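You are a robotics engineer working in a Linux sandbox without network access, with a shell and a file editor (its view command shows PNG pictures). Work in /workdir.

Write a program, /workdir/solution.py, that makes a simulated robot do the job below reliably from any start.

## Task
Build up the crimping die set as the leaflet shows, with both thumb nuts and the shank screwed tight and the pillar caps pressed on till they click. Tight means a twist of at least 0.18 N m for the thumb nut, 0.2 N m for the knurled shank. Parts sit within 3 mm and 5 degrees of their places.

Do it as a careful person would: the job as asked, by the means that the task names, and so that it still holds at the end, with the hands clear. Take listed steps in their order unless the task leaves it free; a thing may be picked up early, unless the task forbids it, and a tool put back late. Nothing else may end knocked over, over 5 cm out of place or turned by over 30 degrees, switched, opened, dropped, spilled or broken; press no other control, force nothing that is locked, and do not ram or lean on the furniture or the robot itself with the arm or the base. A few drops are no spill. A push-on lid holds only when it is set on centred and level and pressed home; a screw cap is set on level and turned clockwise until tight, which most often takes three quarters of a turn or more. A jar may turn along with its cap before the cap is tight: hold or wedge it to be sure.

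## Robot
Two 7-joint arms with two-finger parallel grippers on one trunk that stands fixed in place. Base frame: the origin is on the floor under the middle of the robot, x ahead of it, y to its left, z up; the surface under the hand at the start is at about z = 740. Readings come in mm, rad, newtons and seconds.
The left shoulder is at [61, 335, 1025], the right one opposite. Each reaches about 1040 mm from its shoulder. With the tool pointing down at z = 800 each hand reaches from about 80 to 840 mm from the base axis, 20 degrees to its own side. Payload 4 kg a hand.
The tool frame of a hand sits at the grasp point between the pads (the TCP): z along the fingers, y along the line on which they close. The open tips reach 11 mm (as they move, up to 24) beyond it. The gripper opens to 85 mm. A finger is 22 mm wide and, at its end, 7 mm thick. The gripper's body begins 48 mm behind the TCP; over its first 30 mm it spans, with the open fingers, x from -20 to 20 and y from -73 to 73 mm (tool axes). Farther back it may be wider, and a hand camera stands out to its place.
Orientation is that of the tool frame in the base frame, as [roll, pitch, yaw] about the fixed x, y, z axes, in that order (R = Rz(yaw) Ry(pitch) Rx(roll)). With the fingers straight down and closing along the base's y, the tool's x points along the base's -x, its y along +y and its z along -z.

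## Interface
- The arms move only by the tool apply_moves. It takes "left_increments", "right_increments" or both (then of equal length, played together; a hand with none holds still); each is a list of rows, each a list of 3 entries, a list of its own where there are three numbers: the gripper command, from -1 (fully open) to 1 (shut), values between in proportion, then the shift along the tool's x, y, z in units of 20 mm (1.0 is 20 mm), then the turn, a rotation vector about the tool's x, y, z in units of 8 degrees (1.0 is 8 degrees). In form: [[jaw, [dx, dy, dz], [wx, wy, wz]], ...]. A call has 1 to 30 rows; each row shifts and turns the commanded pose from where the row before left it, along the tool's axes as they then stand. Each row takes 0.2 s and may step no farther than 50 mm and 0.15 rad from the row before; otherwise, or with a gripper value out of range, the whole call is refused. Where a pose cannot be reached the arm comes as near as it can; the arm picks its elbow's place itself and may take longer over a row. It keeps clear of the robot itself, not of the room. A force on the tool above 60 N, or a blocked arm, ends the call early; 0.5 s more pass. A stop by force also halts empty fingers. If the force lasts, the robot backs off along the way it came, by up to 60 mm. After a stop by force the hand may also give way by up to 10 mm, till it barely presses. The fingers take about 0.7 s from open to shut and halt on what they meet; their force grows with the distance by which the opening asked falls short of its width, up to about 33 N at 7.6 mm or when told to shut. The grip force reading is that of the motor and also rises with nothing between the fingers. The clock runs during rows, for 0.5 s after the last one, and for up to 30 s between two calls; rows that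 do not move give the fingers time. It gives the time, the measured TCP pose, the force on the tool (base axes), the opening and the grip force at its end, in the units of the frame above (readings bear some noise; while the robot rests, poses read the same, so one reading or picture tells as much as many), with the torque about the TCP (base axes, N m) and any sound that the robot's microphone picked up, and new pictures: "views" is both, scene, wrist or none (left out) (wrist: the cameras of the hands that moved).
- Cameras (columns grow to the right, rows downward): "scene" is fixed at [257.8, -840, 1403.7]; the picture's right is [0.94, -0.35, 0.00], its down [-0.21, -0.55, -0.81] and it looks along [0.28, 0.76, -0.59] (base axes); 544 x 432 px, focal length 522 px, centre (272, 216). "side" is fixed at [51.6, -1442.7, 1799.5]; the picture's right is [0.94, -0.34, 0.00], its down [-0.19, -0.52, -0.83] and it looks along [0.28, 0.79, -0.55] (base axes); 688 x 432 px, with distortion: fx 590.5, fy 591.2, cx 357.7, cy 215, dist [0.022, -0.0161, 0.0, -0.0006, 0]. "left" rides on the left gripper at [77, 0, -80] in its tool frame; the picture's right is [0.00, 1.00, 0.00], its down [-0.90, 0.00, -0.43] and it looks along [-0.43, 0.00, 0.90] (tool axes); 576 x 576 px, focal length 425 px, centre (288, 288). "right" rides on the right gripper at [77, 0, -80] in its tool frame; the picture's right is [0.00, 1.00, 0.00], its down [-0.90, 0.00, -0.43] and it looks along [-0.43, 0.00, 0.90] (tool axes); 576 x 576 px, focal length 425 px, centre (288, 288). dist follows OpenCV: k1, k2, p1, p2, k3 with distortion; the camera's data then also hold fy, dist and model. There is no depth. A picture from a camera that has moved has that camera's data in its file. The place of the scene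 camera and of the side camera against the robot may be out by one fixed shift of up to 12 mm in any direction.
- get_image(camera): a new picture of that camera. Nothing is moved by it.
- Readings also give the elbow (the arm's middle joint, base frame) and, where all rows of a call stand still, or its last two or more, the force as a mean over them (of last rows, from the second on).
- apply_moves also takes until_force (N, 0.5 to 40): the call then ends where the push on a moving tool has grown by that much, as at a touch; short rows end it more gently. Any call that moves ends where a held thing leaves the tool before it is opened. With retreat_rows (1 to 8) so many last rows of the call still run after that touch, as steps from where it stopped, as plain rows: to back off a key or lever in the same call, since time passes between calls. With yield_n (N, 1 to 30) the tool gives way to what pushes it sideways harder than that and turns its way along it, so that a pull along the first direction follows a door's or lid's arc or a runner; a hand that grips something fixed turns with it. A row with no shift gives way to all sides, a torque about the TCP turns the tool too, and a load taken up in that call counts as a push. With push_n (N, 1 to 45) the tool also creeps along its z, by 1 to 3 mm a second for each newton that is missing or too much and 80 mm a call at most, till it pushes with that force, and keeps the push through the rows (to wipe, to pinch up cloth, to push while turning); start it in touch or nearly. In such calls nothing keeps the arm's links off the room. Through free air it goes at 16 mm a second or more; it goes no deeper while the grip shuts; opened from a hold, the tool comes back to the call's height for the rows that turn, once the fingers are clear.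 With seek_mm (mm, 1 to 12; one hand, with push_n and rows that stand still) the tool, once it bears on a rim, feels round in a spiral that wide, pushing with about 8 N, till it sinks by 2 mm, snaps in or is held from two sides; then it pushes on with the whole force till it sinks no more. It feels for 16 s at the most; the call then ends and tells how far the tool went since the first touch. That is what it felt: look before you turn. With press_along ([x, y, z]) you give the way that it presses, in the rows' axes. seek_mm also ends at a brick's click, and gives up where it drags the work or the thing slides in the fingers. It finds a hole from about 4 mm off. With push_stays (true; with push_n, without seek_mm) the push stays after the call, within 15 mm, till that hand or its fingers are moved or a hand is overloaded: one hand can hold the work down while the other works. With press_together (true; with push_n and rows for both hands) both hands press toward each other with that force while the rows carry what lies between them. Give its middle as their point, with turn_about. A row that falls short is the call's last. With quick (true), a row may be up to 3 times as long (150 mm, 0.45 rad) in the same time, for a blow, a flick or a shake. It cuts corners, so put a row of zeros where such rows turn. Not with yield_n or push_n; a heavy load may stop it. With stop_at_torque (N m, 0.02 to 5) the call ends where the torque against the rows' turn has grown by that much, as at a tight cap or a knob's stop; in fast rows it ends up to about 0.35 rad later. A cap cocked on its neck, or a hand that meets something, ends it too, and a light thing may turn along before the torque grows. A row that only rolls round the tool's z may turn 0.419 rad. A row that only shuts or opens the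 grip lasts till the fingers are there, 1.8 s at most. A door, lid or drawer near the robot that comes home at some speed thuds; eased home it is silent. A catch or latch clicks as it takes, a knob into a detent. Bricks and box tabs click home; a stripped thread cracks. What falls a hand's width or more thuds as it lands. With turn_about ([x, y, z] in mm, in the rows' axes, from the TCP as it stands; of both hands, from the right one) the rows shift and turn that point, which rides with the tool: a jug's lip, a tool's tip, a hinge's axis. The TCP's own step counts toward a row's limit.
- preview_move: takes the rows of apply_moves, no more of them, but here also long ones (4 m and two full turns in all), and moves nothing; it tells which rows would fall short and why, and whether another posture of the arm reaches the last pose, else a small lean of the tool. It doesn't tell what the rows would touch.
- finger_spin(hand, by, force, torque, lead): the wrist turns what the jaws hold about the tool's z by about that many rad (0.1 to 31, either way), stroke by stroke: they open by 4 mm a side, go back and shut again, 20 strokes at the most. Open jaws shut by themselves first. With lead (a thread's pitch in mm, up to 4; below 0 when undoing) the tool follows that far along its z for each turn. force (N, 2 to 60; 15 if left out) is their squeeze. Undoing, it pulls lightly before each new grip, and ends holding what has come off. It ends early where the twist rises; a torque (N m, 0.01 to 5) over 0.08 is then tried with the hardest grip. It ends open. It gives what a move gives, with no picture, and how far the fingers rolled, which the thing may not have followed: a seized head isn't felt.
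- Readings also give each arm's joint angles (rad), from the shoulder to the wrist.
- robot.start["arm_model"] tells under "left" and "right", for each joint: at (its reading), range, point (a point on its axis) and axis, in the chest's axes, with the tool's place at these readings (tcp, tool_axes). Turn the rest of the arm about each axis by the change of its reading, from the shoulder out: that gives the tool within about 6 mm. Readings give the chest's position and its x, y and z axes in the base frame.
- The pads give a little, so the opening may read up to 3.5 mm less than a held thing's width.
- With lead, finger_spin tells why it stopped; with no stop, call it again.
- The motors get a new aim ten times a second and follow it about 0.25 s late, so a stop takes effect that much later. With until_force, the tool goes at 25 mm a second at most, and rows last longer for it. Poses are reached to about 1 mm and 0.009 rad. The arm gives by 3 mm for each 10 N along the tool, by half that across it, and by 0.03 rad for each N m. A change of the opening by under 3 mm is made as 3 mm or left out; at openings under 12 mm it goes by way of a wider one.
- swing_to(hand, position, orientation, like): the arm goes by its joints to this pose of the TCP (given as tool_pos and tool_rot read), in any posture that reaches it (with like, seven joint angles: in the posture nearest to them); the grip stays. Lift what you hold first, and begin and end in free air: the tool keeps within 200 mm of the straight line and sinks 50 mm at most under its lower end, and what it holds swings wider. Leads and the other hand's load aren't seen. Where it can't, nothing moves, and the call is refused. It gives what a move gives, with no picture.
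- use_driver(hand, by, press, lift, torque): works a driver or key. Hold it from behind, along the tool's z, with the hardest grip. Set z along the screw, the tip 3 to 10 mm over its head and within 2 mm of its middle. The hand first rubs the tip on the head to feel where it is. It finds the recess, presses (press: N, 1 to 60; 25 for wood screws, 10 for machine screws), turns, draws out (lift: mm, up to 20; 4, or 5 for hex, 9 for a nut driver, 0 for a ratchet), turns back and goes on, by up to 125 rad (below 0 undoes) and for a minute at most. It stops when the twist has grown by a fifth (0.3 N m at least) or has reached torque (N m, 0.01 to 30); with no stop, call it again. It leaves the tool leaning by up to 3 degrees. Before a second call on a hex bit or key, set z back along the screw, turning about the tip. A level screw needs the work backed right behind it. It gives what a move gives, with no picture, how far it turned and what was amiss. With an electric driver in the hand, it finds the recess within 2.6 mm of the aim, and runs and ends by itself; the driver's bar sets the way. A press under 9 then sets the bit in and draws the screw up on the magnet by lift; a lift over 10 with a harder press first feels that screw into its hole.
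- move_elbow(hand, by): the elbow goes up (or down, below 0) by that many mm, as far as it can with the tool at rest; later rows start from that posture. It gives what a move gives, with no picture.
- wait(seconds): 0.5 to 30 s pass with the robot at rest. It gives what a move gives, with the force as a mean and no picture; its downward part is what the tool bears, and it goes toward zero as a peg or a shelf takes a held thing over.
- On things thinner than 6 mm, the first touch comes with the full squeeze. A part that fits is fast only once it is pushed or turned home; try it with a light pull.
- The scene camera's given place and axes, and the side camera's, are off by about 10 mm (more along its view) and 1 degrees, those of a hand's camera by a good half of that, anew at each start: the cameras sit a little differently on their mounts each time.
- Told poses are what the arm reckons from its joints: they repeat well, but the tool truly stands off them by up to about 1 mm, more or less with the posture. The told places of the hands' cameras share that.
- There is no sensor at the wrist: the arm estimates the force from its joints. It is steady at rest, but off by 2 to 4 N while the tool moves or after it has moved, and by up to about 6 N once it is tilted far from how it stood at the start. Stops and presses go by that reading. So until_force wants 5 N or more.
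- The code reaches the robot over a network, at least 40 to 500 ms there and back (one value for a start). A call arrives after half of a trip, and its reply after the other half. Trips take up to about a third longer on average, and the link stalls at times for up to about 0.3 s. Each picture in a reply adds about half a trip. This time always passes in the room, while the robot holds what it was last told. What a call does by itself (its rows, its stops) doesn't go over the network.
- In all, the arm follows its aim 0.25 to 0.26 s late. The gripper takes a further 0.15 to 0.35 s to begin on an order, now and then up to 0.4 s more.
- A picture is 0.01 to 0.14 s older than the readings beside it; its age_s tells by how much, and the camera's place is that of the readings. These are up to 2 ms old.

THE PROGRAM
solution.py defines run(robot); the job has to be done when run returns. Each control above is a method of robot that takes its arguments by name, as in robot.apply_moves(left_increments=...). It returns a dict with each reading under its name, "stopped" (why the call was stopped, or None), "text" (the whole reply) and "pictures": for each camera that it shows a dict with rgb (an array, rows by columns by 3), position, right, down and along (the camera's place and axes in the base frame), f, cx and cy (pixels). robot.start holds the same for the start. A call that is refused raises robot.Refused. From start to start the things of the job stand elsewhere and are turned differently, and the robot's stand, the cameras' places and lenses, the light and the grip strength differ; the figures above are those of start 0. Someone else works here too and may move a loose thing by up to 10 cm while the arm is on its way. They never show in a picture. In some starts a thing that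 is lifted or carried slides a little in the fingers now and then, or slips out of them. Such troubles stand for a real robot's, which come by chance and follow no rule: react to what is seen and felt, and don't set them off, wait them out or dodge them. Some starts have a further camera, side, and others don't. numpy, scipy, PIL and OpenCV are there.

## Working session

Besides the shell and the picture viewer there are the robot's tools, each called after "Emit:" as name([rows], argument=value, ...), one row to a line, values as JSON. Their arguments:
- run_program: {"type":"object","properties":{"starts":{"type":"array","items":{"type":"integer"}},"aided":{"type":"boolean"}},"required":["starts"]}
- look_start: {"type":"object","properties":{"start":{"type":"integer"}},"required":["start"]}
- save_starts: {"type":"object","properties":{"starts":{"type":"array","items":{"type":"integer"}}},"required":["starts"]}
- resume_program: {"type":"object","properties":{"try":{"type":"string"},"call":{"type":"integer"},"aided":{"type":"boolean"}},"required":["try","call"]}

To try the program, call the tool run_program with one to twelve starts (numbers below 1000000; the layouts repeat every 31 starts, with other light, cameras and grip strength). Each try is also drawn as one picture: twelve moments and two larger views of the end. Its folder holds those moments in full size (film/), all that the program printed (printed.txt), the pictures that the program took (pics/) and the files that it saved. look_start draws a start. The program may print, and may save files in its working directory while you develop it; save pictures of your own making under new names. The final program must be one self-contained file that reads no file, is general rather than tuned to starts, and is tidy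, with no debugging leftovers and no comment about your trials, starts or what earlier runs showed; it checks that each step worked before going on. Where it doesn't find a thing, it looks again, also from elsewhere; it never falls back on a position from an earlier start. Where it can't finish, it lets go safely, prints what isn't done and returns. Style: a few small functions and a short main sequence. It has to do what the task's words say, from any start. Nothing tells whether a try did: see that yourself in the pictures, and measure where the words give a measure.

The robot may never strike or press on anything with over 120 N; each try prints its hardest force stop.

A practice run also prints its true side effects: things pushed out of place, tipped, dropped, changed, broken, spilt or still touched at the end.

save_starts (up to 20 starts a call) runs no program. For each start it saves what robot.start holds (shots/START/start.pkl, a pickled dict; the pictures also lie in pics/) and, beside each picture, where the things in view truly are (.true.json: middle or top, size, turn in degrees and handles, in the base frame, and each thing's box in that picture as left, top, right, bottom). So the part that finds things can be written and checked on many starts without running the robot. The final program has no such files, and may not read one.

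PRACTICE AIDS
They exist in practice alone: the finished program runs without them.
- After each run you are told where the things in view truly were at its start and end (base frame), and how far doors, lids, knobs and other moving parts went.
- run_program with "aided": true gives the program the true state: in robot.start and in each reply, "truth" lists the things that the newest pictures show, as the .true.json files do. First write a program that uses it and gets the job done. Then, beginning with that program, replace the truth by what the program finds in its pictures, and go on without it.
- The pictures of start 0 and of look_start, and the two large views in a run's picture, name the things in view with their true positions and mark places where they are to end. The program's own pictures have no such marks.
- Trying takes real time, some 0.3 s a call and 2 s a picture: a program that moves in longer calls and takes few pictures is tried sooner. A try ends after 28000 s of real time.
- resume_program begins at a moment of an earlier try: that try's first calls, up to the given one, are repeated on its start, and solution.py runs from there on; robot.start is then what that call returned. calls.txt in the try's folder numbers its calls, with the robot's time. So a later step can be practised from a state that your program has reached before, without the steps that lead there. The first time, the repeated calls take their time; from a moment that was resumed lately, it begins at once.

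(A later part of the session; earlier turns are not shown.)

Emit:
run_program(starts=[23,2,3,7,9,13,16,19,25,26,29,18])

```text
start 23: the program ran to its end; ended at 111 s after 70 calls; force stops 0; side effects: none; picture: runs/007_start23/film.png
truly, at the start (base frame, mm): brass strip guide middle [778.0, -2.0, 745.0], turned -84.0 degrees; punch plate middle [725.0, -527.0, 763.0], turned -30.0 degrees; backing plate middle [586.0, -265.0, 745.0], turned -45.0 degrees; grooved anvil middle [653.0, 163.0, 751.0], turned -156.0 degrees; blue die spring middle [754.0, -208.0, 762.0], turned -8.0 degrees; curling punch middle [588.0, -446.0, 763.0], turned 46.0 degrees; grooved anvil middle [481.0, 110.0, 751.0], turned -44.0 degrees; blue die spring middle [628.0, 354.0, 762.0], turned 147.0 degrees; curling punch middle [677.0, -308.0, 763.0], turned -37.0 degrees; thumb nut middle [525.0, -16.0, 747.0], turned -174.0 degrees; red pillar cap middle [722.0, -275.0, 749.0], turned 76.0 degrees; thumb nut middle [747.0, 161.0, 747.0], turned 177.0 degrees; red pillar cap middle [482.0, -93.0, 749.0], turned -173.0 degrees; knurled shank middle [620.0, 250.0, 756.0], turned 60.0 degrees
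truly, at the end (base frame, mm): brass strip guide middle [778.0, -2.0, 745.0], turned -84.0 degrees; punch plate middle [725.0, -527.0, 763.0], turned -30.0 degrees; backing plate middle [586.0, -265.0, 745.0], turned -45.0 degrees; grooved anvil middle [653.0, 163.0, 751.0], turned -156.0 degrees; blue die spring middle [754.0, -208.0, 762.0], turned -8.0 degrees; curling punch middle [588.0, -446.0, 763.0], turned 46.0 degrees; grooved anvil middle [481.0, 110.0, 751.0], turned -44.0 degrees; blue die spring middle [628.0, 354.0, 762.0], turned 147.0 degrees; curling punch middle [677.0, -308.0, 763.0], turned -37.0 degrees; thumb nut middle [525.0, -16.0, 747.0], turned -174.0 degrees; red pillar cap middle [722.0, -275.0, 749.0], turned 76.0 degrees; thumb nut middle [747.0, 161.0, 747.0], turned 177.0 degrees; red pillar cap middle [482.0, -93.0, 749.0], turned -173.0 degrees; knurled shank middle [620.0, 250.0, 756.0], turned 60.0 degrees
right [ 7.47  2.94 -7.61 -0.16 -0.23  0.21] [ 666.59 -101.08  739.94  -90.09]
left [-0.93  3.7   2.56 -0.15 -0.33 -0.03] [667.14 -99.96 740.03 -89.82]

start 2: the program ran to its end; ended at 111 s after 70 calls; force stops 0; side effects: none; picture: runs/007_start2/film.png
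truly, at the start (base frame, mm): brass strip guide middle [869.0, 274.0, 745.0], turned -10.0 degrees; punch plate middle [733.0, -26.0, 763.0], turned -113.0 degrees; backing plate middle [560.0, -161.0, 745.0], turned 129.0 degrees; grooved anvil middle [520.0, 31.0, 751.0], turned 30.0 degrees; blue die spring middle [759.0, 177.0, 762.0], turned -36.0 degrees; curling punch middle [448.0, -248.0, 763.0], turned -62.0 degrees; grooved anvil middle [441.0, -155.0, 751.0], turned 107.0 degrees; blue die spring middle [534.0, 246.0, 762.0], turned 39.0 degrees; curling punch middle [402.0, -295.0, 763.0], turned 77.0 degrees; thumb nut middle [463.0, 96.0, 747.0], turned 110.0 degrees; red pillar cap middle [667.0, -287.0, 749.0], turned 60.0 degrees; thumb nut middle [672.0, 210.0, 747.0], turned -69.0 degrees; red pillar cap middle [571.0, -323.0, 749.0], turned -7.0 degrees; knurled shank middle [645.0, 262.0, 756.0], turned -77.0 degrees
truly, at the end (base frame, mm): brass strip guide middle [869.0, 274.0, 745.0], turned -10.0 degrees; punch plate middle [733.0, -26.0, 763.0], turned -113.0 degrees; backing plate middle [560.0, -161.0, 745.0], turned 129.0 degrees; grooved anvil middle [520.0, 31.0, 751.0], turned 30.0 degrees; blue die spring middle [759.0, 177.0, 762.0], turned -36.0 degrees; curling punch middle [448.0, -248.0, 763.0], turned -62.0 degrees; grooved anvil middle [441.0, -155.0, 751.0], turned 107.0 degrees; blue die spring middle [534.0, 246.0, 762.0], turned 39.0 degrees; curling punch middle [402.0, -295.0, 763.0], turned 77.0 degrees; thumb nut middle [463.0, 96.0, 747.0], turned 110.0 degrees; red pillar cap middle [667.0, -287.0, 749.0], turned 60.0 degrees; thumb nut middle [672.0, 210.0, 747.0], turned -69.0 degrees; red pillar cap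 middle [571.0, -323.0, 749.0], turned -7.0 degrees; knurled shank middle [645.0, 262.0, 756.0], turned -77.0 degrees
right [-2.63 -1.92 -9.54  0.2   0.23  0.34] [617.25  -0.43 739.99 -90.05]
left [  6.29   3.89 -10.7    0.16   0.27   0.43] [617.6   -0.07 740.03 -89.94]

start 3: the program ran to its end; ended at 109 s after 70 calls; force stops 0; side effects: none; picture: runs/007_start3/film.png
truly, at the start (base frame, mm): brass strip guide middle [529.0, 15.0, 745.0], turned 97.0 degrees; punch plate middle [403.0, 159.0, 763.0], turned 106.0 degrees; backing plate middle [588.0, -148.0, 745.0], turned -11.0 degrees; grooved anvil middle [554.0, 302.0, 751.0], turned -145.0 degrees; blue die spring middle [520.0, 106.0, 762.0], turned -109.0 degrees; curling punch middle [752.0, -155.0, 763.0], turned 40.0 degrees; grooved anvil middle [831.0, 410.0, 751.0], turned 75.0 degrees; blue die spring middle [708.0, 218.0, 762.0], turned -170.0 degrees; curling punch middle [673.0, 156.0, 763.0], turned -156.0 degrees; thumb nut middle [551.0, 245.0, 747.0], turned -60.0 degrees; red pillar cap middle [594.0, -71.0, 749.0], turned 45.0 degrees; thumb nut middle [730.0, 391.0, 747.0], turned -47.0 degrees; red pillar cap middle [432.0, -52.0, 749.0], turned 134.0 degrees; knurled shank middle [615.0, 253.0, 756.0], turned -150.0 degrees
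truly, at the end (base frame, mm): brass strip guide middle [529.0, 15.0, 745.0], turned 97.0 degrees; punch plate middle [403.0, 159.0, 763.0], turned 106.0 degrees; backing plate middle [588.0, -148.0, 745.0], turned -11.0 degrees; grooved anvil middle [554.0, 302.0, 751.0], turned -145.0 degrees; blue die spring middle [520.0, 106.0, 762.0], turned -109.0 degrees; curling punch middle [752.0, -155.0, 763.0], turned 40.0 degrees; grooved anvil middle [831.0, 410.0, 751.0], turned 75.0 degrees; blue die spring middle [708.0, 218.0, 762.0], turned -170.0 degrees; curling punch middle [673.0, 156.0, 763.0], turned -156.0 degrees; thumb nut middle [551.0, 245.0, 747.0], turned -60.0 degrees; red pillar cap middle [594.0, -71.0, 749.0], turned 45.0 degrees; thumb nut middle [730.0, 391.0, 747.0], turned -47.0 degrees; red pillar cap middle [432.0, -52.0, 749.0], turned 134.0 degrees; knurled shank middle [615.0, 253.0, 756.0], turned -150.0 degrees
right [-2.97 -0.02 -4.75  0.33  0.37  0.17] [615.86 101.13 740.02 -90.  ]
left [ 0.1  -1.49  0.33 -0.27  0.09  0.07] [616.73 100.47 740.01 -90.01]

start 7: the program ran to its end; ended at 103 s after 70 calls; force stops 0; side effects: none; picture: runs/007_start7/film.png
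truly, at the start (base frame, mm): brass strip guide middle [706.0, 327.0, 745.0], turned 89.0 degrees; punch plate middle [529.0, -300.0, 763.0], turned 83.0 degrees; backing plate middle [470.0, -117.0, 745.0], turned -167.0 degrees; grooved anvil middle [409.0, 85.0, 751.0], turned -85.0 degrees; blue die spring middle [747.0, 200.0, 762.0], turned -23.0 degrees; curling punch middle [753.0, -258.0, 763.0], turned -149.0 degrees; grooved anvil middle [578.0, 390.0, 751.0], turned -159.0 degrees; blue die spring middle [575.0, 147.0, 762.0], turned -143.0 degrees; curling punch middle [643.0, -192.0, 763.0], turned 25.0 degrees; thumb nut middle [507.0, 20.0, 747.0], turned -44.0 degrees; red pillar cap middle [730.0, -390.0, 749.0], turned 110.0 degrees; thumb nut middle [442.0, 244.0, 747.0], turned 79.0 degrees; red pillar cap middle [436.0, -175.0, 749.0], turned -44.0 degrees; knurled shank middle [431.0, 25.0, 756.0], turned 43.0 degrees
truly, at the end (base frame, mm): brass strip guide middle [706.0, 327.0, 745.0], turned 89.0 degrees; punch plate middle [529.0, -300.0, 763.0], turned 83.0 degrees; backing plate middle [470.0, -117.0, 745.0], turned -167.0 degrees; grooved anvil middle [409.0, 85.0, 751.0], turned -85.0 degrees; blue die spring middle [747.0, 200.0, 762.0], turned -23.0 degrees; curling punch middle [753.0, -258.0, 763.0], turned -149.0 degrees; grooved anvil middle [578.0, 390.0, 751.0], turned -159.0 degrees; blue die spring middle [575.0, 147.0, 762.0], turned -143.0 degrees; curling punch middle [643.0, -192.0, 763.0], turned 25.0 degrees; thumb nut middle [507.0, 20.0, 747.0], turned -44.0 degrees; red pillar cap middle [730.0, -390.0, 749.0], turned 110.0 degrees; thumb nut middle [442.0, 244.0, 747.0], turned 79.0 degrees; red pillar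 cap middle [436.0, -175.0, 749.0], turned -44.0 degrees; knurled shank middle [431.0, 25.0, 756.0], turned 43.0 degrees
right [-4.82 -1.61  3.79  0.06  0.12  0.42] [617.16  -0.4  740.01 -90.07]
left [ -3.86   1.49 -16.06   0.4   -0.47   0.41] [616.99   0.35 739.95 -90.01]

start 9: the program ran to its end; ended at 135 s after 70 calls; force stops 0; side effects: none; picture: runs/007_start9/film.png
truly, at the start (base frame, mm): brass strip guide middle [674.0, 200.0, 745.0], turned -71.0 degrees; punch plate middle [603.0, -321.0, 763.0], turned 49.0 degrees; backing plate middle [710.0, -128.0, 745.0], turned 81.0 degrees; grooved anvil middle [412.0, 100.0, 751.0], turned 103.0 degrees; blue die spring middle [748.0, 14.0, 762.0], turned 15.0 degrees; curling punch middle [733.0, -33.0, 763.0], turned -124.0 degrees; grooved anvil middle [680.0, 83.0, 751.0], turned -155.0 degrees; blue die spring middle [514.0, 53.0, 762.0], turned 80.0 degrees; curling punch middle [464.0, -36.0, 763.0], turned 111.0 degrees; thumb nut middle [552.0, 285.0, 747.0], turned 74.0 degrees; red pillar cap middle [669.0, -442.0, 749.0], turned 114.0 degrees; thumb nut middle [385.0, 255.0, 747.0], turned -165.0 degrees; red pillar cap middle [428.0, -346.0, 749.0], turned -165.0 degrees; knurled shank middle [503.0, 197.0, 756.0], turned 176.0 degrees; crimping die set leaflet middle [917.0, -104.0, 873.0], turned -86.0 degrees
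truly, at the end (base frame, mm): brass strip guide middle [674.0, 200.0, 745.0], turned -71.0 degrees; punch plate middle [603.0, -321.0, 763.0], turned 49.0 degrees; backing plate middle [710.0, -128.0, 745.0], turned 81.0 degrees; grooved anvil middle [412.0, 100.0, 751.0], turned 103.0 degrees; blue die spring middle [748.0, 14.0, 762.0], turned 15.0 degrees; curling punch middle [733.0, -33.0, 763.0], turned -124.0 degrees; grooved anvil middle [680.0, 83.0, 751.0], turned -155.0 degrees; blue die spring middle [514.0, 53.0, 762.0], turned 80.0 degrees; curling punch middle [464.0, -36.0, 763.0], turned 111.0 degrees; thumb nut middle [552.0, 285.0, 747.0], turned 74.0 degrees; red pillar cap middle [669.0, -442.0, 749.0], turned 114.0 degrees; thumb nut middle [385.0, 255.0, 747.0], turned -165.0 degrees; red pillar cap middle [428.0, -346.0, 749.0], turned -165.0 degrees; knurled shank middle [503.0, 197.0, 756.0], turned 176.0 degrees
right [ 2.38  3.94  7.27  0.02 -0.12 -0.26] [617.89 -49.81 740.12 -89.83]
left [-1.16  6.62  1.83  0.06 -0.31 -0.32] [616.85 -50.15 740.05 -89.87]

start 13: the program ran to its end; ended at 123 s after 70 calls; force stops 0; side effects: none; picture: runs/007_start13/film.png
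truly, at the start (base frame, mm): brass strip guide middle [622.0, 194.0, 745.0], turned 18.0 degrees; punch plate middle [481.0, -95.0, 763.0], turned -129.0 degrees; backing plate middle [644.0, -202.0, 745.0], turned -44.0 degrees; grooved anvil middle [563.0, 262.0, 751.0], turned 135.0 degrees; blue die spring middle [816.0, 350.0, 762.0], turned 66.0 degrees; curling punch middle [752.0, 17.0, 763.0], turned 55.0 degrees; grooved anvil middle [511.0, 36.0, 751.0], turned 4.0 degrees; blue die spring middle [427.0, 380.0, 762.0], turned 79.0 degrees; curling punch middle [609.0, -340.0, 763.0], turned -166.0 degrees; thumb nut middle [623.0, 277.0, 747.0], turned 174.0 degrees; red pillar cap middle [832.0, -170.0, 749.0], turned -58.0 degrees; thumb nut middle [737.0, 134.0, 747.0], turned 123.0 degrees; red pillar cap middle [551.0, -255.0, 749.0], turned -91.0 degrees; knurled shank middle [406.0, 153.0, 756.0], turned 131.0 degrees
truly, at the end (base frame, mm): brass strip guide middle [622.0, 194.0, 745.0], turned 18.0 degrees; punch plate middle [481.0, -95.0, 763.0], turned -129.0 degrees; backing plate middle [644.0, -202.0, 745.0], turned -44.0 degrees; grooved anvil middle [563.0, 262.0, 751.0], turned 135.0 degrees; blue die spring middle [816.0, 350.0, 762.0], turned 66.0 degrees; curling punch middle [752.0, 17.0, 763.0], turned 55.0 degrees; grooved anvil middle [511.0, 36.0, 751.0], turned 4.0 degrees; blue die spring middle [427.0, 380.0, 762.0], turned 79.0 degrees; curling punch middle [609.0, -340.0, 763.0], turned -166.0 degrees; thumb nut middle [623.0, 277.0, 747.0], turned 174.0 degrees; red pillar cap middle [832.0, -170.0, 749.0], turned -58.0 degrees; thumb nut middle [737.0, 134.0, 747.0], turned 123.0 degrees; red pillar cap middle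 [551.0, -255.0, 749.0], turned -91.0 degrees; knurled shank middle [406.0, 153.0, 756.0], turned 131.0 degrees
right [ 0.81 -2.2   7.85  0.28 -0.06  0.66] [667.72  -0.33 740.11 -89.97]
left [-0.63  0.09  3.14  0.04  0.36 -0.34] [667.33  -0.07 740.01 -90.01]

start 16: the program ran to its end; ended at 106 s after 70 calls; force stops 0; side effects: none; picture: runs/007_start16/film.png
truly, at the start (base frame, mm): brass strip guide middle [574.0, 116.0, 745.0], turned 143.0 degrees; punch plate middle [526.0, -172.0, 763.0], turned 2.0 degrees; backing plate middle [902.0, -349.0, 745.0], turned 135.0 degrees; grooved anvil middle [741.0, 223.0, 751.0], turned 138.0 degrees; blue die spring middle [598.0, 399.0, 762.0], turned -25.0 degrees; curling punch middle [827.0, -179.0, 763.0], turned 93.0 degrees; grooved anvil middle [518.0, -101.0, 751.0], turned -176.0 degrees; blue die spring middle [691.0, 103.0, 762.0], turned 87.0 degrees; curling punch middle [690.0, -207.0, 763.0], turned -88.0 degrees; thumb nut middle [857.0, 317.0, 747.0], turned 110.0 degrees; red pillar cap middle [740.0, -166.0, 749.0], turned 31.0 degrees; thumb nut middle [500.0, -4.0, 747.0], turned -94.0 degrees; red pillar cap middle [567.0, -447.0, 749.0], turned -11.0 degrees; knurled shank middle [617.0, 250.0, 756.0], turned -28.0 degrees
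truly, at the end (base frame, mm): brass strip guide middle [574.0, 116.0, 745.0], turned 143.0 degrees; punch plate middle [526.0, -172.0, 763.0], turned 2.0 degrees; backing plate middle [902.0, -349.0, 745.0], turned 135.0 degrees; grooved anvil middle [741.0, 223.0, 751.0], turned 138.0 degrees; blue die spring middle [598.0, 399.0, 762.0], turned -25.0 degrees; curling punch middle [827.0, -179.0, 763.0], turned 93.0 degrees; grooved anvil middle [518.0, -101.0, 751.0], turned -176.0 degrees; blue die spring middle [691.0, 103.0, 762.0], turned 87.0 degrees; curling punch middle [690.0, -207.0, 763.0], turned -88.0 degrees; thumb nut middle [857.0, 317.0, 747.0], turned 110.0 degrees; red pillar cap middle [740.0, -166.0, 749.0], turned 31.0 degrees; thumb nut middle [500.0, -4.0, 747.0], turned -94.0 degrees; red pillar cap middle [567.0, -447.0, 749.0], turned -11.0 degrees; knurled shank middle [617.0, 250.0, 756.0], turned -28.0 degrees
right [  3.88   3.87 -11.08  -0.03   0.18  -0.12] [666.41 -50.06 739.9  -90.06]
left [-2.15  1.81 -4.25  0.07 -0.65 -0.34] [666.99 -50.25 739.99 -89.97]

start 19: the program ran to its end; ended at 115 s after 70 calls; force stops 0; side effects: none; picture: runs/007_start19/film.png
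truly, at the start (base frame, mm): brass strip guide middle [603.0, 368.0, 745.0], turned 65.0 degrees; punch plate middle [534.0, -327.0, 763.0], turned 33.0 degrees; backing plate middle [478.0, -159.0, 745.0], turned 15.0 degrees; grooved anvil middle [714.0, -126.0, 751.0], turned -174.0 degrees; blue die spring middle [722.0, -7.0, 762.0], turned 118.0 degrees; curling punch middle [668.0, -295.0, 763.0], turned 145.0 degrees; grooved anvil middle [627.0, 122.0, 751.0], turned 43.0 degrees; blue die spring middle [897.0, 128.0, 762.0], turned 65.0 degrees; curling punch middle [674.0, -259.0, 763.0], turned 95.0 degrees; thumb nut middle [463.0, -47.0, 747.0], turned 143.0 degrees; red pillar cap middle [728.0, -539.0, 749.0], turned 3.0 degrees; thumb nut middle [751.0, 77.0, 747.0], turned 19.0 degrees; red pillar cap middle [527.0, -101.0, 749.0], turned 31.0 degrees; knurled shank middle [409.0, 315.0, 756.0], turned 147.0 degrees; crimping die set leaflet middle [892.0, -179.0, 873.0], turned -80.0 degrees
truly, at the end (base frame, mm): brass strip guide middle [603.0, 368.0, 745.0], turned 65.0 degrees; punch plate middle [534.0, -327.0, 763.0], turned 33.0 degrees; backing plate middle [478.0, -159.0, 745.0], turned 15.0 degrees; grooved anvil middle [714.0, -126.0, 751.0], turned -174.0 degrees; blue die spring middle [722.0, -7.0, 762.0], turned 118.0 degrees; curling punch middle [668.0, -295.0, 763.0], turned 145.0 degrees; grooved anvil middle [627.0, 122.0, 751.0], turned 43.0 degrees; blue die spring middle [897.0, 128.0, 762.0], turned 65.0 degrees; curling punch middle [674.0, -259.0, 763.0], turned 95.0 degrees; thumb nut middle [463.0, -47.0, 747.0], turned 143.0 degrees; red pillar cap middle [728.0, -539.0, 749.0], turned 3.0 degrees; thumb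 nut middle [751.0, 77.0, 747.0], turned 19.0 degrees; red pillar cap middle [527.0, -101.0, 749.0], turned 31.0 degrees; knurled shank middle [409.0, 315.0, 756.0], turned 147.0 degrees
right [ 3.    1.98  4.44  0.08 -0.74 -0.67] [617.15 -98.89 740.05 -89.84]
left [ 1.37 -3.68  0.04 -0.31  0.25  0.08] [ 616.86 -100.85  740.14  -90.23]

start 25: the program ran to its end; ended at 123 s after 70 calls; force stops 0; side effects: none; picture: runs/007_start25/film.png
truly, at the start (base frame, mm): brass strip guide middle [707.0, 121.0, 745.0], turned -94.0 degrees; punch plate middle [490.0, -25.0, 763.0], turned -68.0 degrees; backing plate middle [601.0, -82.0, 745.0], turned -107.0 degrees; grooved anvil middle [760.0, 192.0, 751.0], turned -15.0 degrees; blue die spring middle [646.0, 454.0, 762.0], turned 37.0 degrees; curling punch middle [748.0, -102.0, 763.0], turned 52.0 degrees; grooved anvil middle [513.0, 136.0, 751.0], turned 120.0 degrees; blue die spring middle [571.0, 310.0, 762.0], turned -35.0 degrees; curling punch middle [620.0, -196.0, 763.0], turned 148.0 degrees; thumb nut middle [491.0, 407.0, 747.0], turned -143.0 degrees; red pillar cap middle [526.0, -156.0, 749.0], turned -81.0 degrees; thumb nut middle [472.0, 204.0, 747.0], turned 76.0 degrees; red pillar cap middle [830.0, -230.0, 749.0], turned 123.0 degrees; knurled shank middle [514.0, 537.0, 756.0], turned -107.0 degrees
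truly, at the end (base frame, mm): brass strip guide middle [707.0, 121.0, 745.0], turned -94.0 degrees; punch plate middle [490.0, -25.0, 763.0], turned -68.0 degrees; backing plate middle [601.0, -82.0, 745.0], turned -107.0 degrees; grooved anvil middle [760.0, 192.0, 751.0], turned -15.0 degrees; blue die spring middle [646.0, 454.0, 762.0], turned 37.0 degrees; curling punch middle [748.0, -102.0, 763.0], turned 52.0 degrees; grooved anvil middle [513.0, 136.0, 751.0], turned 120.0 degrees; blue die spring middle [571.0, 310.0, 762.0], turned -35.0 degrees; curling punch middle [620.0, -196.0, 763.0], turned 148.0 degrees; thumb nut middle [491.0, 407.0, 747.0], turned -143.0 degrees; red pillar cap middle [526.0, -156.0, 749.0], turned -81.0 degrees; thumb nut middle [472.0, 204.0, 747.0], turned 76.0 degrees; red pillar cap middle [830.0, -230.0, 749.0], turned 123.0 degrees; knurled shank middle [514.0, 537.0, 756.0], turned -107.0 degrees
right [ 2.29 -3.94  4.92  0.72 -0.52  0.3 ] [616.74 150.55 740.08 -89.93]
left [-2.04  1.03  1.61  0.08 -0.4  -0.19] [616.98 150.63 740.01 -89.82]

start 26: the program ran to its end; ended at 125 s after 74 calls; force stops 0; side effects: none; picture: runs/007_start26/film.png
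truly, at the start (base frame, mm): brass strip guide middle [416.0, 483.0, 745.0], turned 158.0 degrees; punch plate middle [426.0, -144.0, 763.0], turned -20.0 degrees; backing plate middle [804.0, -54.0, 745.0], turned -58.0 degrees; grooved anvil middle [772.0, 155.0, 751.0], turned 142.0 degrees; blue die spring middle [518.0, 362.0, 762.0], turned -98.0 degrees; curling punch middle [487.0, 9.0, 763.0], turned 37.0 degrees; grooved anvil middle [521.0, 148.0, 751.0], turned 41.0 degrees; blue die spring middle [648.0, 268.0, 762.0], turned -136.0 degrees; curling punch middle [765.0, -255.0, 763.0], turned 69.0 degrees; thumb nut middle [733.0, 277.0, 747.0], turned -76.0 degrees; red pillar cap middle [567.0, -58.0, 749.0], turned -114.0 degrees; thumb nut middle [810.0, 341.0, 747.0], turned 169.0 degrees; red pillar cap middle [707.0, -94.0, 749.0], turned -58.0 degrees; knurled shank middle [539.0, 237.0, 756.0], turned 78.0 degrees
truly, at the end (base frame, mm): brass strip guide middle [416.0, 483.0, 745.0], turned 158.0 degrees; punch plate middle [426.0, -144.0, 763.0], turned -20.0 degrees; backing plate middle [804.0, -54.0, 745.0], turned -58.0 degrees; grooved anvil middle [772.0, 155.0, 751.0], turned 142.0 degrees; blue die spring middle [518.0, 362.0, 762.0], turned -98.0 degrees; curling punch middle [487.0, 9.0, 763.0], turned 37.0 degrees; grooved anvil middle [521.0, 148.0, 751.0], turned 41.0 degrees; blue die spring middle [648.0, 268.0, 762.0], turned -136.0 degrees; curling punch middle [765.0, -255.0, 763.0], turned 69.0 degrees; thumb nut middle [733.0, 277.0, 747.0], turned -76.0 degrees; red pillar cap middle [567.0, -58.0, 749.0], turned -114.0 degrees; thumb nut middle [810.0, 341.0, 747.0], turned 169.0 degrees; red pillar cap middle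 [707.0, -94.0, 749.0], turned -58.0 degrees; knurled shank middle [539.0, 237.0, 756.0], turned 78.0 degrees
right [ 7.05  3.32 -9.78  0.22 -0.16 -0.17] [666.95  50.54 740.03 -89.98]
left [-0.8   0.82  1.78 -0.09 -0.29 -0.34] [667.6   50.49 740.02 -90.  ]

start 29: the program ran to its end; ended at 118 s after 70 calls; force stops 0; side effects: none; picture: runs/007_start29/film.png
truly, at the start (base frame, mm): brass strip guide middle [438.0, -85.0, 745.0], turned 172.0 degrees; punch plate middle [478.0, -548.0, 763.0], turned 90.0 degrees; backing plate middle [721.0, -158.0, 745.0], turned 62.0 degrees; grooved anvil middle [480.0, -26.0, 751.0], turned 14.0 degrees; blue die spring middle [711.0, -13.0, 762.0], turned 39.0 degrees; curling punch middle [594.0, -410.0, 763.0], turned 123.0 degrees; grooved anvil middle [721.0, 239.0, 751.0], turned 146.0 degrees; blue die spring middle [471.0, 174.0, 762.0], turned -98.0 degrees; curling punch middle [738.0, -248.0, 763.0], turned -42.0 degrees; thumb nut middle [816.0, 61.0, 747.0], turned 169.0 degrees; red pillar cap middle [535.0, -360.0, 749.0], turned -79.0 degrees; thumb nut middle [583.0, 170.0, 747.0], turned -30.0 degrees; red pillar cap middle [448.0, -252.0, 749.0], turned 42.0 degrees; knurled shank middle [716.0, 130.0, 756.0], turned -120.0 degrees
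truly, at the end (base frame, mm): brass strip guide middle [438.0, -85.0, 745.0], turned 172.0 degrees; punch plate middle [478.0, -548.0, 763.0], turned 90.0 degrees; backing plate middle [721.0, -158.0, 745.0], turned 62.0 degrees; grooved anvil middle [480.0, -26.0, 751.0], turned 14.0 degrees; blue die spring middle [711.0, -13.0, 762.0], turned 39.0 degrees; curling punch middle [594.0, -410.0, 763.0], turned 123.0 degrees; grooved anvil middle [721.0, 239.0, 751.0], turned 146.0 degrees; blue die spring middle [471.0, 174.0, 762.0], turned -98.0 degrees; curling punch middle [738.0, -248.0, 763.0], turned -42.0 degrees; thumb nut middle [816.0, 61.0, 747.0], turned 169.0 degrees; red pillar cap middle [535.0, -360.0, 749.0], turned -79.0 degrees; thumb nut middle [583.0, 170.0, 747.0], turned -30.0 degrees; red pillar cap middle [448.0, -252.0, 749.0], turned 42.0 degrees; knurled shank middle [716.0, 130.0, 756.0], turned -120.0 degrees
right [  0.22  -0.4  -10.1    0.15  -0.28   0.11] [ 616.35 -150.08  740.02  -89.95]
left [-5.29  5.98  6.77  0.3   0.4  -0.08] [ 616.76 -149.62  740.02  -89.88]

start 18: the program ran to its end; ended at 133 s after 70 calls; force stops 0; side effects: none; picture: runs/007_start18/film.png
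truly, at the start (base frame, mm): brass strip guide middle [471.0, 300.0, 745.0], turned 31.0 degrees; punch plate middle [557.0, 22.0, 763.0], turned -32.0 degrees; backing plate middle [717.0, -183.0, 745.0], turned -122.0 degrees; grooved anvil middle [618.0, 137.0, 751.0], turned -106.0 degrees; blue die spring middle [604.0, 208.0, 762.0], turned 61.0 degrees; curling punch middle [790.0, -420.0, 763.0], turned 8.0 degrees; grooved anvil middle [729.0, 452.0, 751.0], turned 11.0 degrees; blue die spring middle [809.0, 122.0, 762.0], turned 20.0 degrees; curling punch middle [819.0, -36.0, 763.0], turned -32.0 degrees; thumb nut middle [578.0, 369.0, 747.0], turned 126.0 degrees; red pillar cap middle [590.0, -213.0, 749.0], turned -145.0 degrees; thumb nut middle [662.0, 187.0, 747.0], turned -40.0 degrees; red pillar cap middle [726.0, -324.0, 749.0], turned 5.0 degrees; knurled shank middle [730.0, 201.0, 756.0], turned -80.0 degrees
truly, at the end (base frame, mm): brass strip guide middle [471.0, 300.0, 745.0], turned 31.0 degrees; punch plate middle [557.0, 22.0, 763.0], turned -32.0 degrees; backing plate middle [717.0, -183.0, 745.0], turned -122.0 degrees; grooved anvil middle [618.0, 137.0, 751.0], turned -106.0 degrees; blue die spring middle [604.0, 208.0, 762.0], turned 61.0 degrees; curling punch middle [790.0, -420.0, 763.0], turned 8.0 degrees; grooved anvil middle [729.0, 452.0, 751.0], turned 11.0 degrees; blue die spring middle [809.0, 122.0, 762.0], turned 20.0 degrees; curling punch middle [819.0, -36.0, 763.0], turned -32.0 degrees; thumb nut middle [578.0, 369.0, 747.0], turned 126.0 degrees; red pillar cap middle [590.0, -213.0, 749.0], turned -145.0 degrees; thumb nut middle [662.0, 187.0, 747.0], turned -40.0 degrees; red pillar cap middle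 [726.0, -324.0, 749.0], turned 5.0 degrees; knurled shank middle [730.0, 201.0, 756.0], turned -80.0 degrees
right [-1.38 -1.37 -0.06 -0.19  0.19 -0.28] [717.41  49.6  740.   -90.03]
left [ 2.55 -2.73 -3.65 -0.21  0.31  0.63] [716.9   49.33 740.02 -90.1 ]
```

```bash
cd /workdir; ls; ls dev dev/src; cat dev/src/00_head.py dev/src/10_shapes.py
```

```text
dev
pics
runs
shots
solution.py
start0
dev:
cal0.json
f1.py
f2.py
geo.py
lib0.py
load.py
m.png
m2.png
mont.py
o1.py
rec.py
sol.py
src
t1.py
t2.py
truths.py
x1.py

dev/src:
00_head.py
10_shapes.py
20_vision.py
30_arm.py
40_bench.py
"""Build up the crimping die set as its leaflet shows.

The hand cameras are calibrated on the die shoe, and things are located by fitting
the edges of their known shapes to the pictures. Lengths are in mm, angles in degrees,
and a pose is a 4 x 4 matrix in the base frame unless its name says otherwise.
"""
import itertools
from dataclasses import dataclass, field
from functools import cached_property, lru_cache

import cv2
import numpy as np
from numpy.linalg import inv, norm
from scipy.optimize import least_squares
from scipy.spatial.transform import Rotation


# ---------------------------------------------------------------- poses

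def frame(position, rotation):
    pose = np.eye(4)
    pose[:3, :3], pose[:3, 3] = rotation.as_matrix(), position
    return pose


def shift(x=0.0, y=0.0, z=0.0):
    pose = np.eye(4)
    pose[:3, 3] = x, y, z
    return pose


def turn(axis, degrees):
    i, j = {"x": (1, 2), "y": (2, 0), "z": (0, 1)}[axis]
    pose = np.eye(4)
    pose[i, i] = pose[j, j] = np.cos(np.radians(degrees))
    pose[j, i] = np.sin(np.radians(degrees))
    pose[i, j] = -pose[j, i]
    return pose


def nudge(step):
    """The pose for a shift and a rotation vector, six numbers in all."""
    return frame(step[:3], Rotation.from_rotvec(step[3:], degrees=True))


def offset(start, end):
    """The nudge, in the axes of start, that leads from start to end."""
    change = inv(start) @ end
    return np.r_[change[:3, 3], Rotation.from_matrix(change[:3, :3]).as_rotvec(degrees=True)]


def placed(pose, points):
    return points @ pose[:3, :3].T + pose[:3, 3]


def moved_to(pose, position):
    return shift(*(position - pose[:3, 3])) @ pose


def unit(vectors):
    return vectors / (norm(vectors, axis=-1, keepdims=True) + 1e-12)


def heading(pose):
    return np.degrees(np.arctan2(pose[1, 0], pose[0, 0]))


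def lean(pose):
    """The angle between a pose's z axis and the vertical."""
    return np.degrees(np.arccos(np.clip(pose[2, 2], -1, 1)))


# ---------------------------------------------------------------- shapes

def line(start, end):
    """Points along an edge, each followed by the edge's direction."""
    start, span = np.array(start, float), np.subtract(end, start)
    count = int(np.clip(norm(span) / 1.5, 2, 60))
    steps = (np.arange(count)[:, None] + 0.5) / count
    return np.c_[start + steps * span, np.tile(unit(span), (count, 1))]


def circle(x, y, radius, z):
    angle = np.linspace(0, 2 * np.pi, max(20, int(4 * radius)), endpoint=False)
    cos, sin = np.cos(angle), np.sin(angle)
    return np.c_[x + radius * cos, y + radius * sin, z + 0 * cos, -sin, cos, 0 * cos]


def corners(x, y, length, width):
    return [(x + a * length / 2, y + b * width / 2) for a, b in ((-1, -1), (1, -1), (1, 1), (-1, 1))]


def rectangle(x, y, length, width, z):
    ends = corners(x, y, length, width)
    return np.vstack([line((*ends[i - 1], z), (*ends[i], z)) for i in range(4)])


def pair(x, *rest):
    return [(-x, *rest), (x, *rest)]


class Shape:
    """A body of boxes (x, y, length, width, bottom, top) and upright rods (x, y, radius, bottom,
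    top, bevel), with the rims of holes (x, y, radius, z) and pockets (x, y, length, width, z)."""

    def __init__(self, boxes=(), rods=(), holes=(), pockets=()):
        self.rods = rods
        self.boxes = [(np.array([x, y, (low + high) / 2]), np.array([length, width, high - low]) / 2)
                      for x, y, length, width, low, high in boxes]
        solids = [np.vstack([rectangle(*plan, low), rectangle(*plan, high)]
                            + [line((*c, low), (*c, high)) for c in corners(*plan)])
                  for *plan, low, high in boxes]
        solids += [np.vstack([circle(x, y, radius, low), circle(x, y, radius - bevel, high)])
                   for x, y, radius, low, high, bevel in rods]
        self.rims = np.vstack(solids + [circle(*h) for h in holes] + [rectangle(*p) for p in pockets])
        self.solids = [solid[:, :3] for solid in solids]
        self.points = np.vstack(self.solids)[::2]
        self.middle = (self.points.min(0) + self.points.max(0)) / 2
        self.radius = norm(self.points - self.middle, axis=1).max()

    def edges(self, eye):
        """The points and directions of the edges and outlines that show from eye."""
        rows = [self.rims]
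        for x, y, radius, low, high, bevel in self.rods:
            towards = np.arctan2(eye[1] - y, eye[0] - x)
            spread = np.arccos(radius / max(radius, np.hypot(eye[0] - x, eye[1] - y)))
            for angle in (towards - spread, towards + spread):
                side = x + radius * np.cos(angle), y + radius * np.sin(angle)
                rows.append(line((*side, low), (*side, high - 1.5 * bevel)))
        rows = np.vstack(rows)
        rows = rows[~self.hides(rows[:, :3], eye, -0.15)]
        return rows[:, :3], rows[:, 3:]

    def hides(self, points, eye, margin):
        """Which points the body, grown by margin, hides from eye."""
        ray = eye - points + 1e-7
        spans = []
        for middle, half in self.boxes:
            a, b = (middle - half - margin - points) / ray, (middle + half + margin - points) / ray
            spans.append((np.minimum(a, b).max(1), np.maximum(a, b).min(1)))
        for x, y, radius, low, high, _ in self.rods:
            away, run = points[:, :2] - (x, y), (ray[:, :2] ** 2).sum(1)
            nearest = -(away * ray[:, :2]).sum(1) / run
            half = np.sqrt(np.maximum(nearest ** 2 - ((away ** 2).sum(1) - (radius + margin) ** 2) / run, 0))
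            a, b = (low - margin - points[:, 2]) / ray[:, 2], (high + margin - points[:, 2]) / ray[:, 2]
            spans.append((np.maximum(nearest - half, np.minimum(a, b)), np.minimum(nearest + half, np.maximum(a, b))))
        return np.any([np.maximum(enter, 0) < np.minimum(leave, 1) for enter, leave in spans], axis=0)

    def distance(self, points):
        """How near the nearest of the points comes to the body; below 0 inside."""
        outside = [np.abs(points - middle) - half for middle, half in self.boxes]
        outside += [np.c_[norm(points[:, :2] - (x, y), axis=1) - radius,
                          np.abs(points[:, 2] - (low + high) / 2) - (high - low) / 2]
                    for x, y, radius, low, high, _ in self.rods]
        return min((norm(np.maximum(o, 0), axis=1) + np.minimum(o.max(1), 0)).min() for o in outside)


def tip_reach(opening):
    """How far the finger tips stand beyond the TCP; they swing on links 57.5 mm long."""
    return np.sqrt(57.5 ** 2 - (opening / 2 - 5.7) ** 2) - 33.2


@lru_cache(maxsize=None)
def hand_shape(opening, whole=True):
    """The fingers in the tool frame, and with whole also the body, the camera and the wrist."""
    tip, half = tip_reach(opening), opening / 2
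    links = [(22, half, half + 7.5, tip - 38, tip), (16, half + 7, half + 14, tip - 38, tip - 5),
             (28, half + 1, half + 35, tip - 58, tip - 37), (39, half - 2, half / 2 + 54, tip - 76, tip - 56)]
    boxes = [(0, side * (inner + outer) / 2, across, outer - inner, back, front)
             for across, inner, outer, back, front in links for side in (-1, 1)]
    if whole:
        boxes += [(0, 0, 40, 146, -95, -48), (82, 0, 42, 34, -118, -75), (-49, 0, 24, 44, -125, -78),
                  (60, 0, 56, 108, -168, -138), (0, 0, 84, 84, -330, -92)]
    return Shape(boxes)


# ---------------------------------------------------------------- the things of the job

UPRIGHT, OVERTURNED = np.eye(4), turn("x", 180)


@dataclass(eq=False)
class Kind:
    name: str
    shape: Shape                # standing on z = 0, the right way up
    paint: str
    count: int = 1
    round: bool = False
    tumbles: tuple = ()         # the other ways in which it can come to rest


SHOE = Kind("die shoe", Shape(
    [(0, 0, 189.5, 99.7, 0, 19.8)] + pair(105.8, 0, 22, 23.5, 0, 7),
    pair(70, 18, 6, 19.8, 95, 2) + pair(40, -32, 2.9, 19.8, 42, 1),
    pockets=pair(22, 17.9, 21.4, 31.5, 19.8)), "grey")
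STAND = Kind("wooden stand", Shape([(0, 0, 89.6, 35.8, 0, 30)], holes=pair(24, 0, 4.8, 30)), "yellow")
ANVIL = Kind("grooved anvil", Shape([(0, 0, 19.6, 29.5, 0, 18)] + pair(6.8, 0, 3.8, 27.7, 18, 22.5)), "grey", 2,
             tumbles=(turn("x", 90), turn("y", 90), OVERTURNED))
GUIDE = Kind("brass strip guide", Shape([(0, 0, 109.7, 19.8, 0, 9.9)], holes=pair(40, 0, 3.6, 9.9) + pair(40, 0, 3.6, 0)),
             "yellow", tumbles=(turn("x", 90),))
NUT = Kind("thumb nut", Shape(rods=[(0, 0, 12.6, 5, 15, 0.2), (0, 0, 7.4, 0, 5, 0)], holes=[(0, 0, 3.7, 15), (0, 0, 3.7, 0)]),
           "grey", 2, True, (turn("y", 90), OVERTURNED))
SPRING = Kind("blue die spring", Shape(rods=[(0, 0, 12.25, 0, 45, 0)], holes=[(0, 0, 6.8, 45), (0, 0, 6.8, 0)]),
              "blue", 2, True, (turn("y", 90),))
PLATE = Kind("punch plate", Shape(
    [(0, 0, 175.8, 44, 0, 14)], [(0, 0, 3.9, 14, 46, 0.7)] + pair(42, 0, 2.8, 14, 32, 0.7),
    [hole for z in (0, 14) for hole in pair(70, 0, 6.3, z) + pair(22, 0, 4.3, z)]), "grey", tumbles=(turn("x", 90), turn("x", 119.5)))
PUNCH = Kind("curling punch", Shape(rods=[(0, 0, 7.4, 36, 46, 0.4), (0, 0, 3.9, 0, 36, 0)]), "grey", 2, True,
             (turn("y", 84.5), OVERTURNED))
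BACKING = Kind("backing plate", Shape(
    [(0, 0, 99.8, 29.6, 0, 9.8)], holes=[hole for z in (0, 9.8) for hole in pair(42, 0, 3.6, z) + [(0, 0, 4.9, z)]]), "grey",
    tumbles=(turn("x", 90),))
SHANK = Kind("knurled shank", Shape(rods=[(0, 0, 13.1, 0, 31.6, 0.6)], holes=[(0, 0, 4.6, 0)]), "grey", 1, True, (turn("y", 90), OVERTURNED))
CAP = Kind("red pillar cap", Shape(rods=[(0, 0, 11, 0, 17.7, 0.3)], holes=[(0, 0, 6.5, 0)]), "red", 2, True, (turn("y", 90), OVERTURNED))
PARTS = (ANVIL, GUIDE, NUT, SPRING, PLATE, PUNCH, BACKING, SHANK, CAP)


@dataclass(eq=False)
class Thing:
    kind: Kind
    pose: np.ndarray

    @property
    def shape(self):
        return self.kind.shape

    @property
    def middle(self):
        return placed(self.pose, self.shape.middle)

    def distance(self, points):
        return self.shape.distance(placed(inv(self.pose), points))

    def gap(self, other):
        """The room between two things; a lower bound where they are far apart."""
        apart = norm(self.middle - other.middle) - self.shape.radius - other.shape.radius
        if apart > 30:
            return apart
        return min(a.distance(placed(b.pose, b.shape.points)) for a, b in ((self, other), (other, self)))

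    def hides(self, points, eye, margin):
        back = inv(self.pose)
        return self.shape.hides(placed(back, points), placed(back, eye), margin)


def hand(tool, opening, whole=True):
    return Thing(Kind("hand", hand_shape(round(opening), whole), "grey"), tool)


def resting(kind, attitude, x, y, floor):
    """A thing turned to attitude, with its middle over (x, y) and its lowest point at floor."""
    middle = placed(attitude, kind.shape.middle)
    lowest = placed(attitude, kind.shape.points)[:, 2].min()
    return Thing(kind, shift(x - middle[0], y - middle[1], floor - lowest) @ attitude)
```

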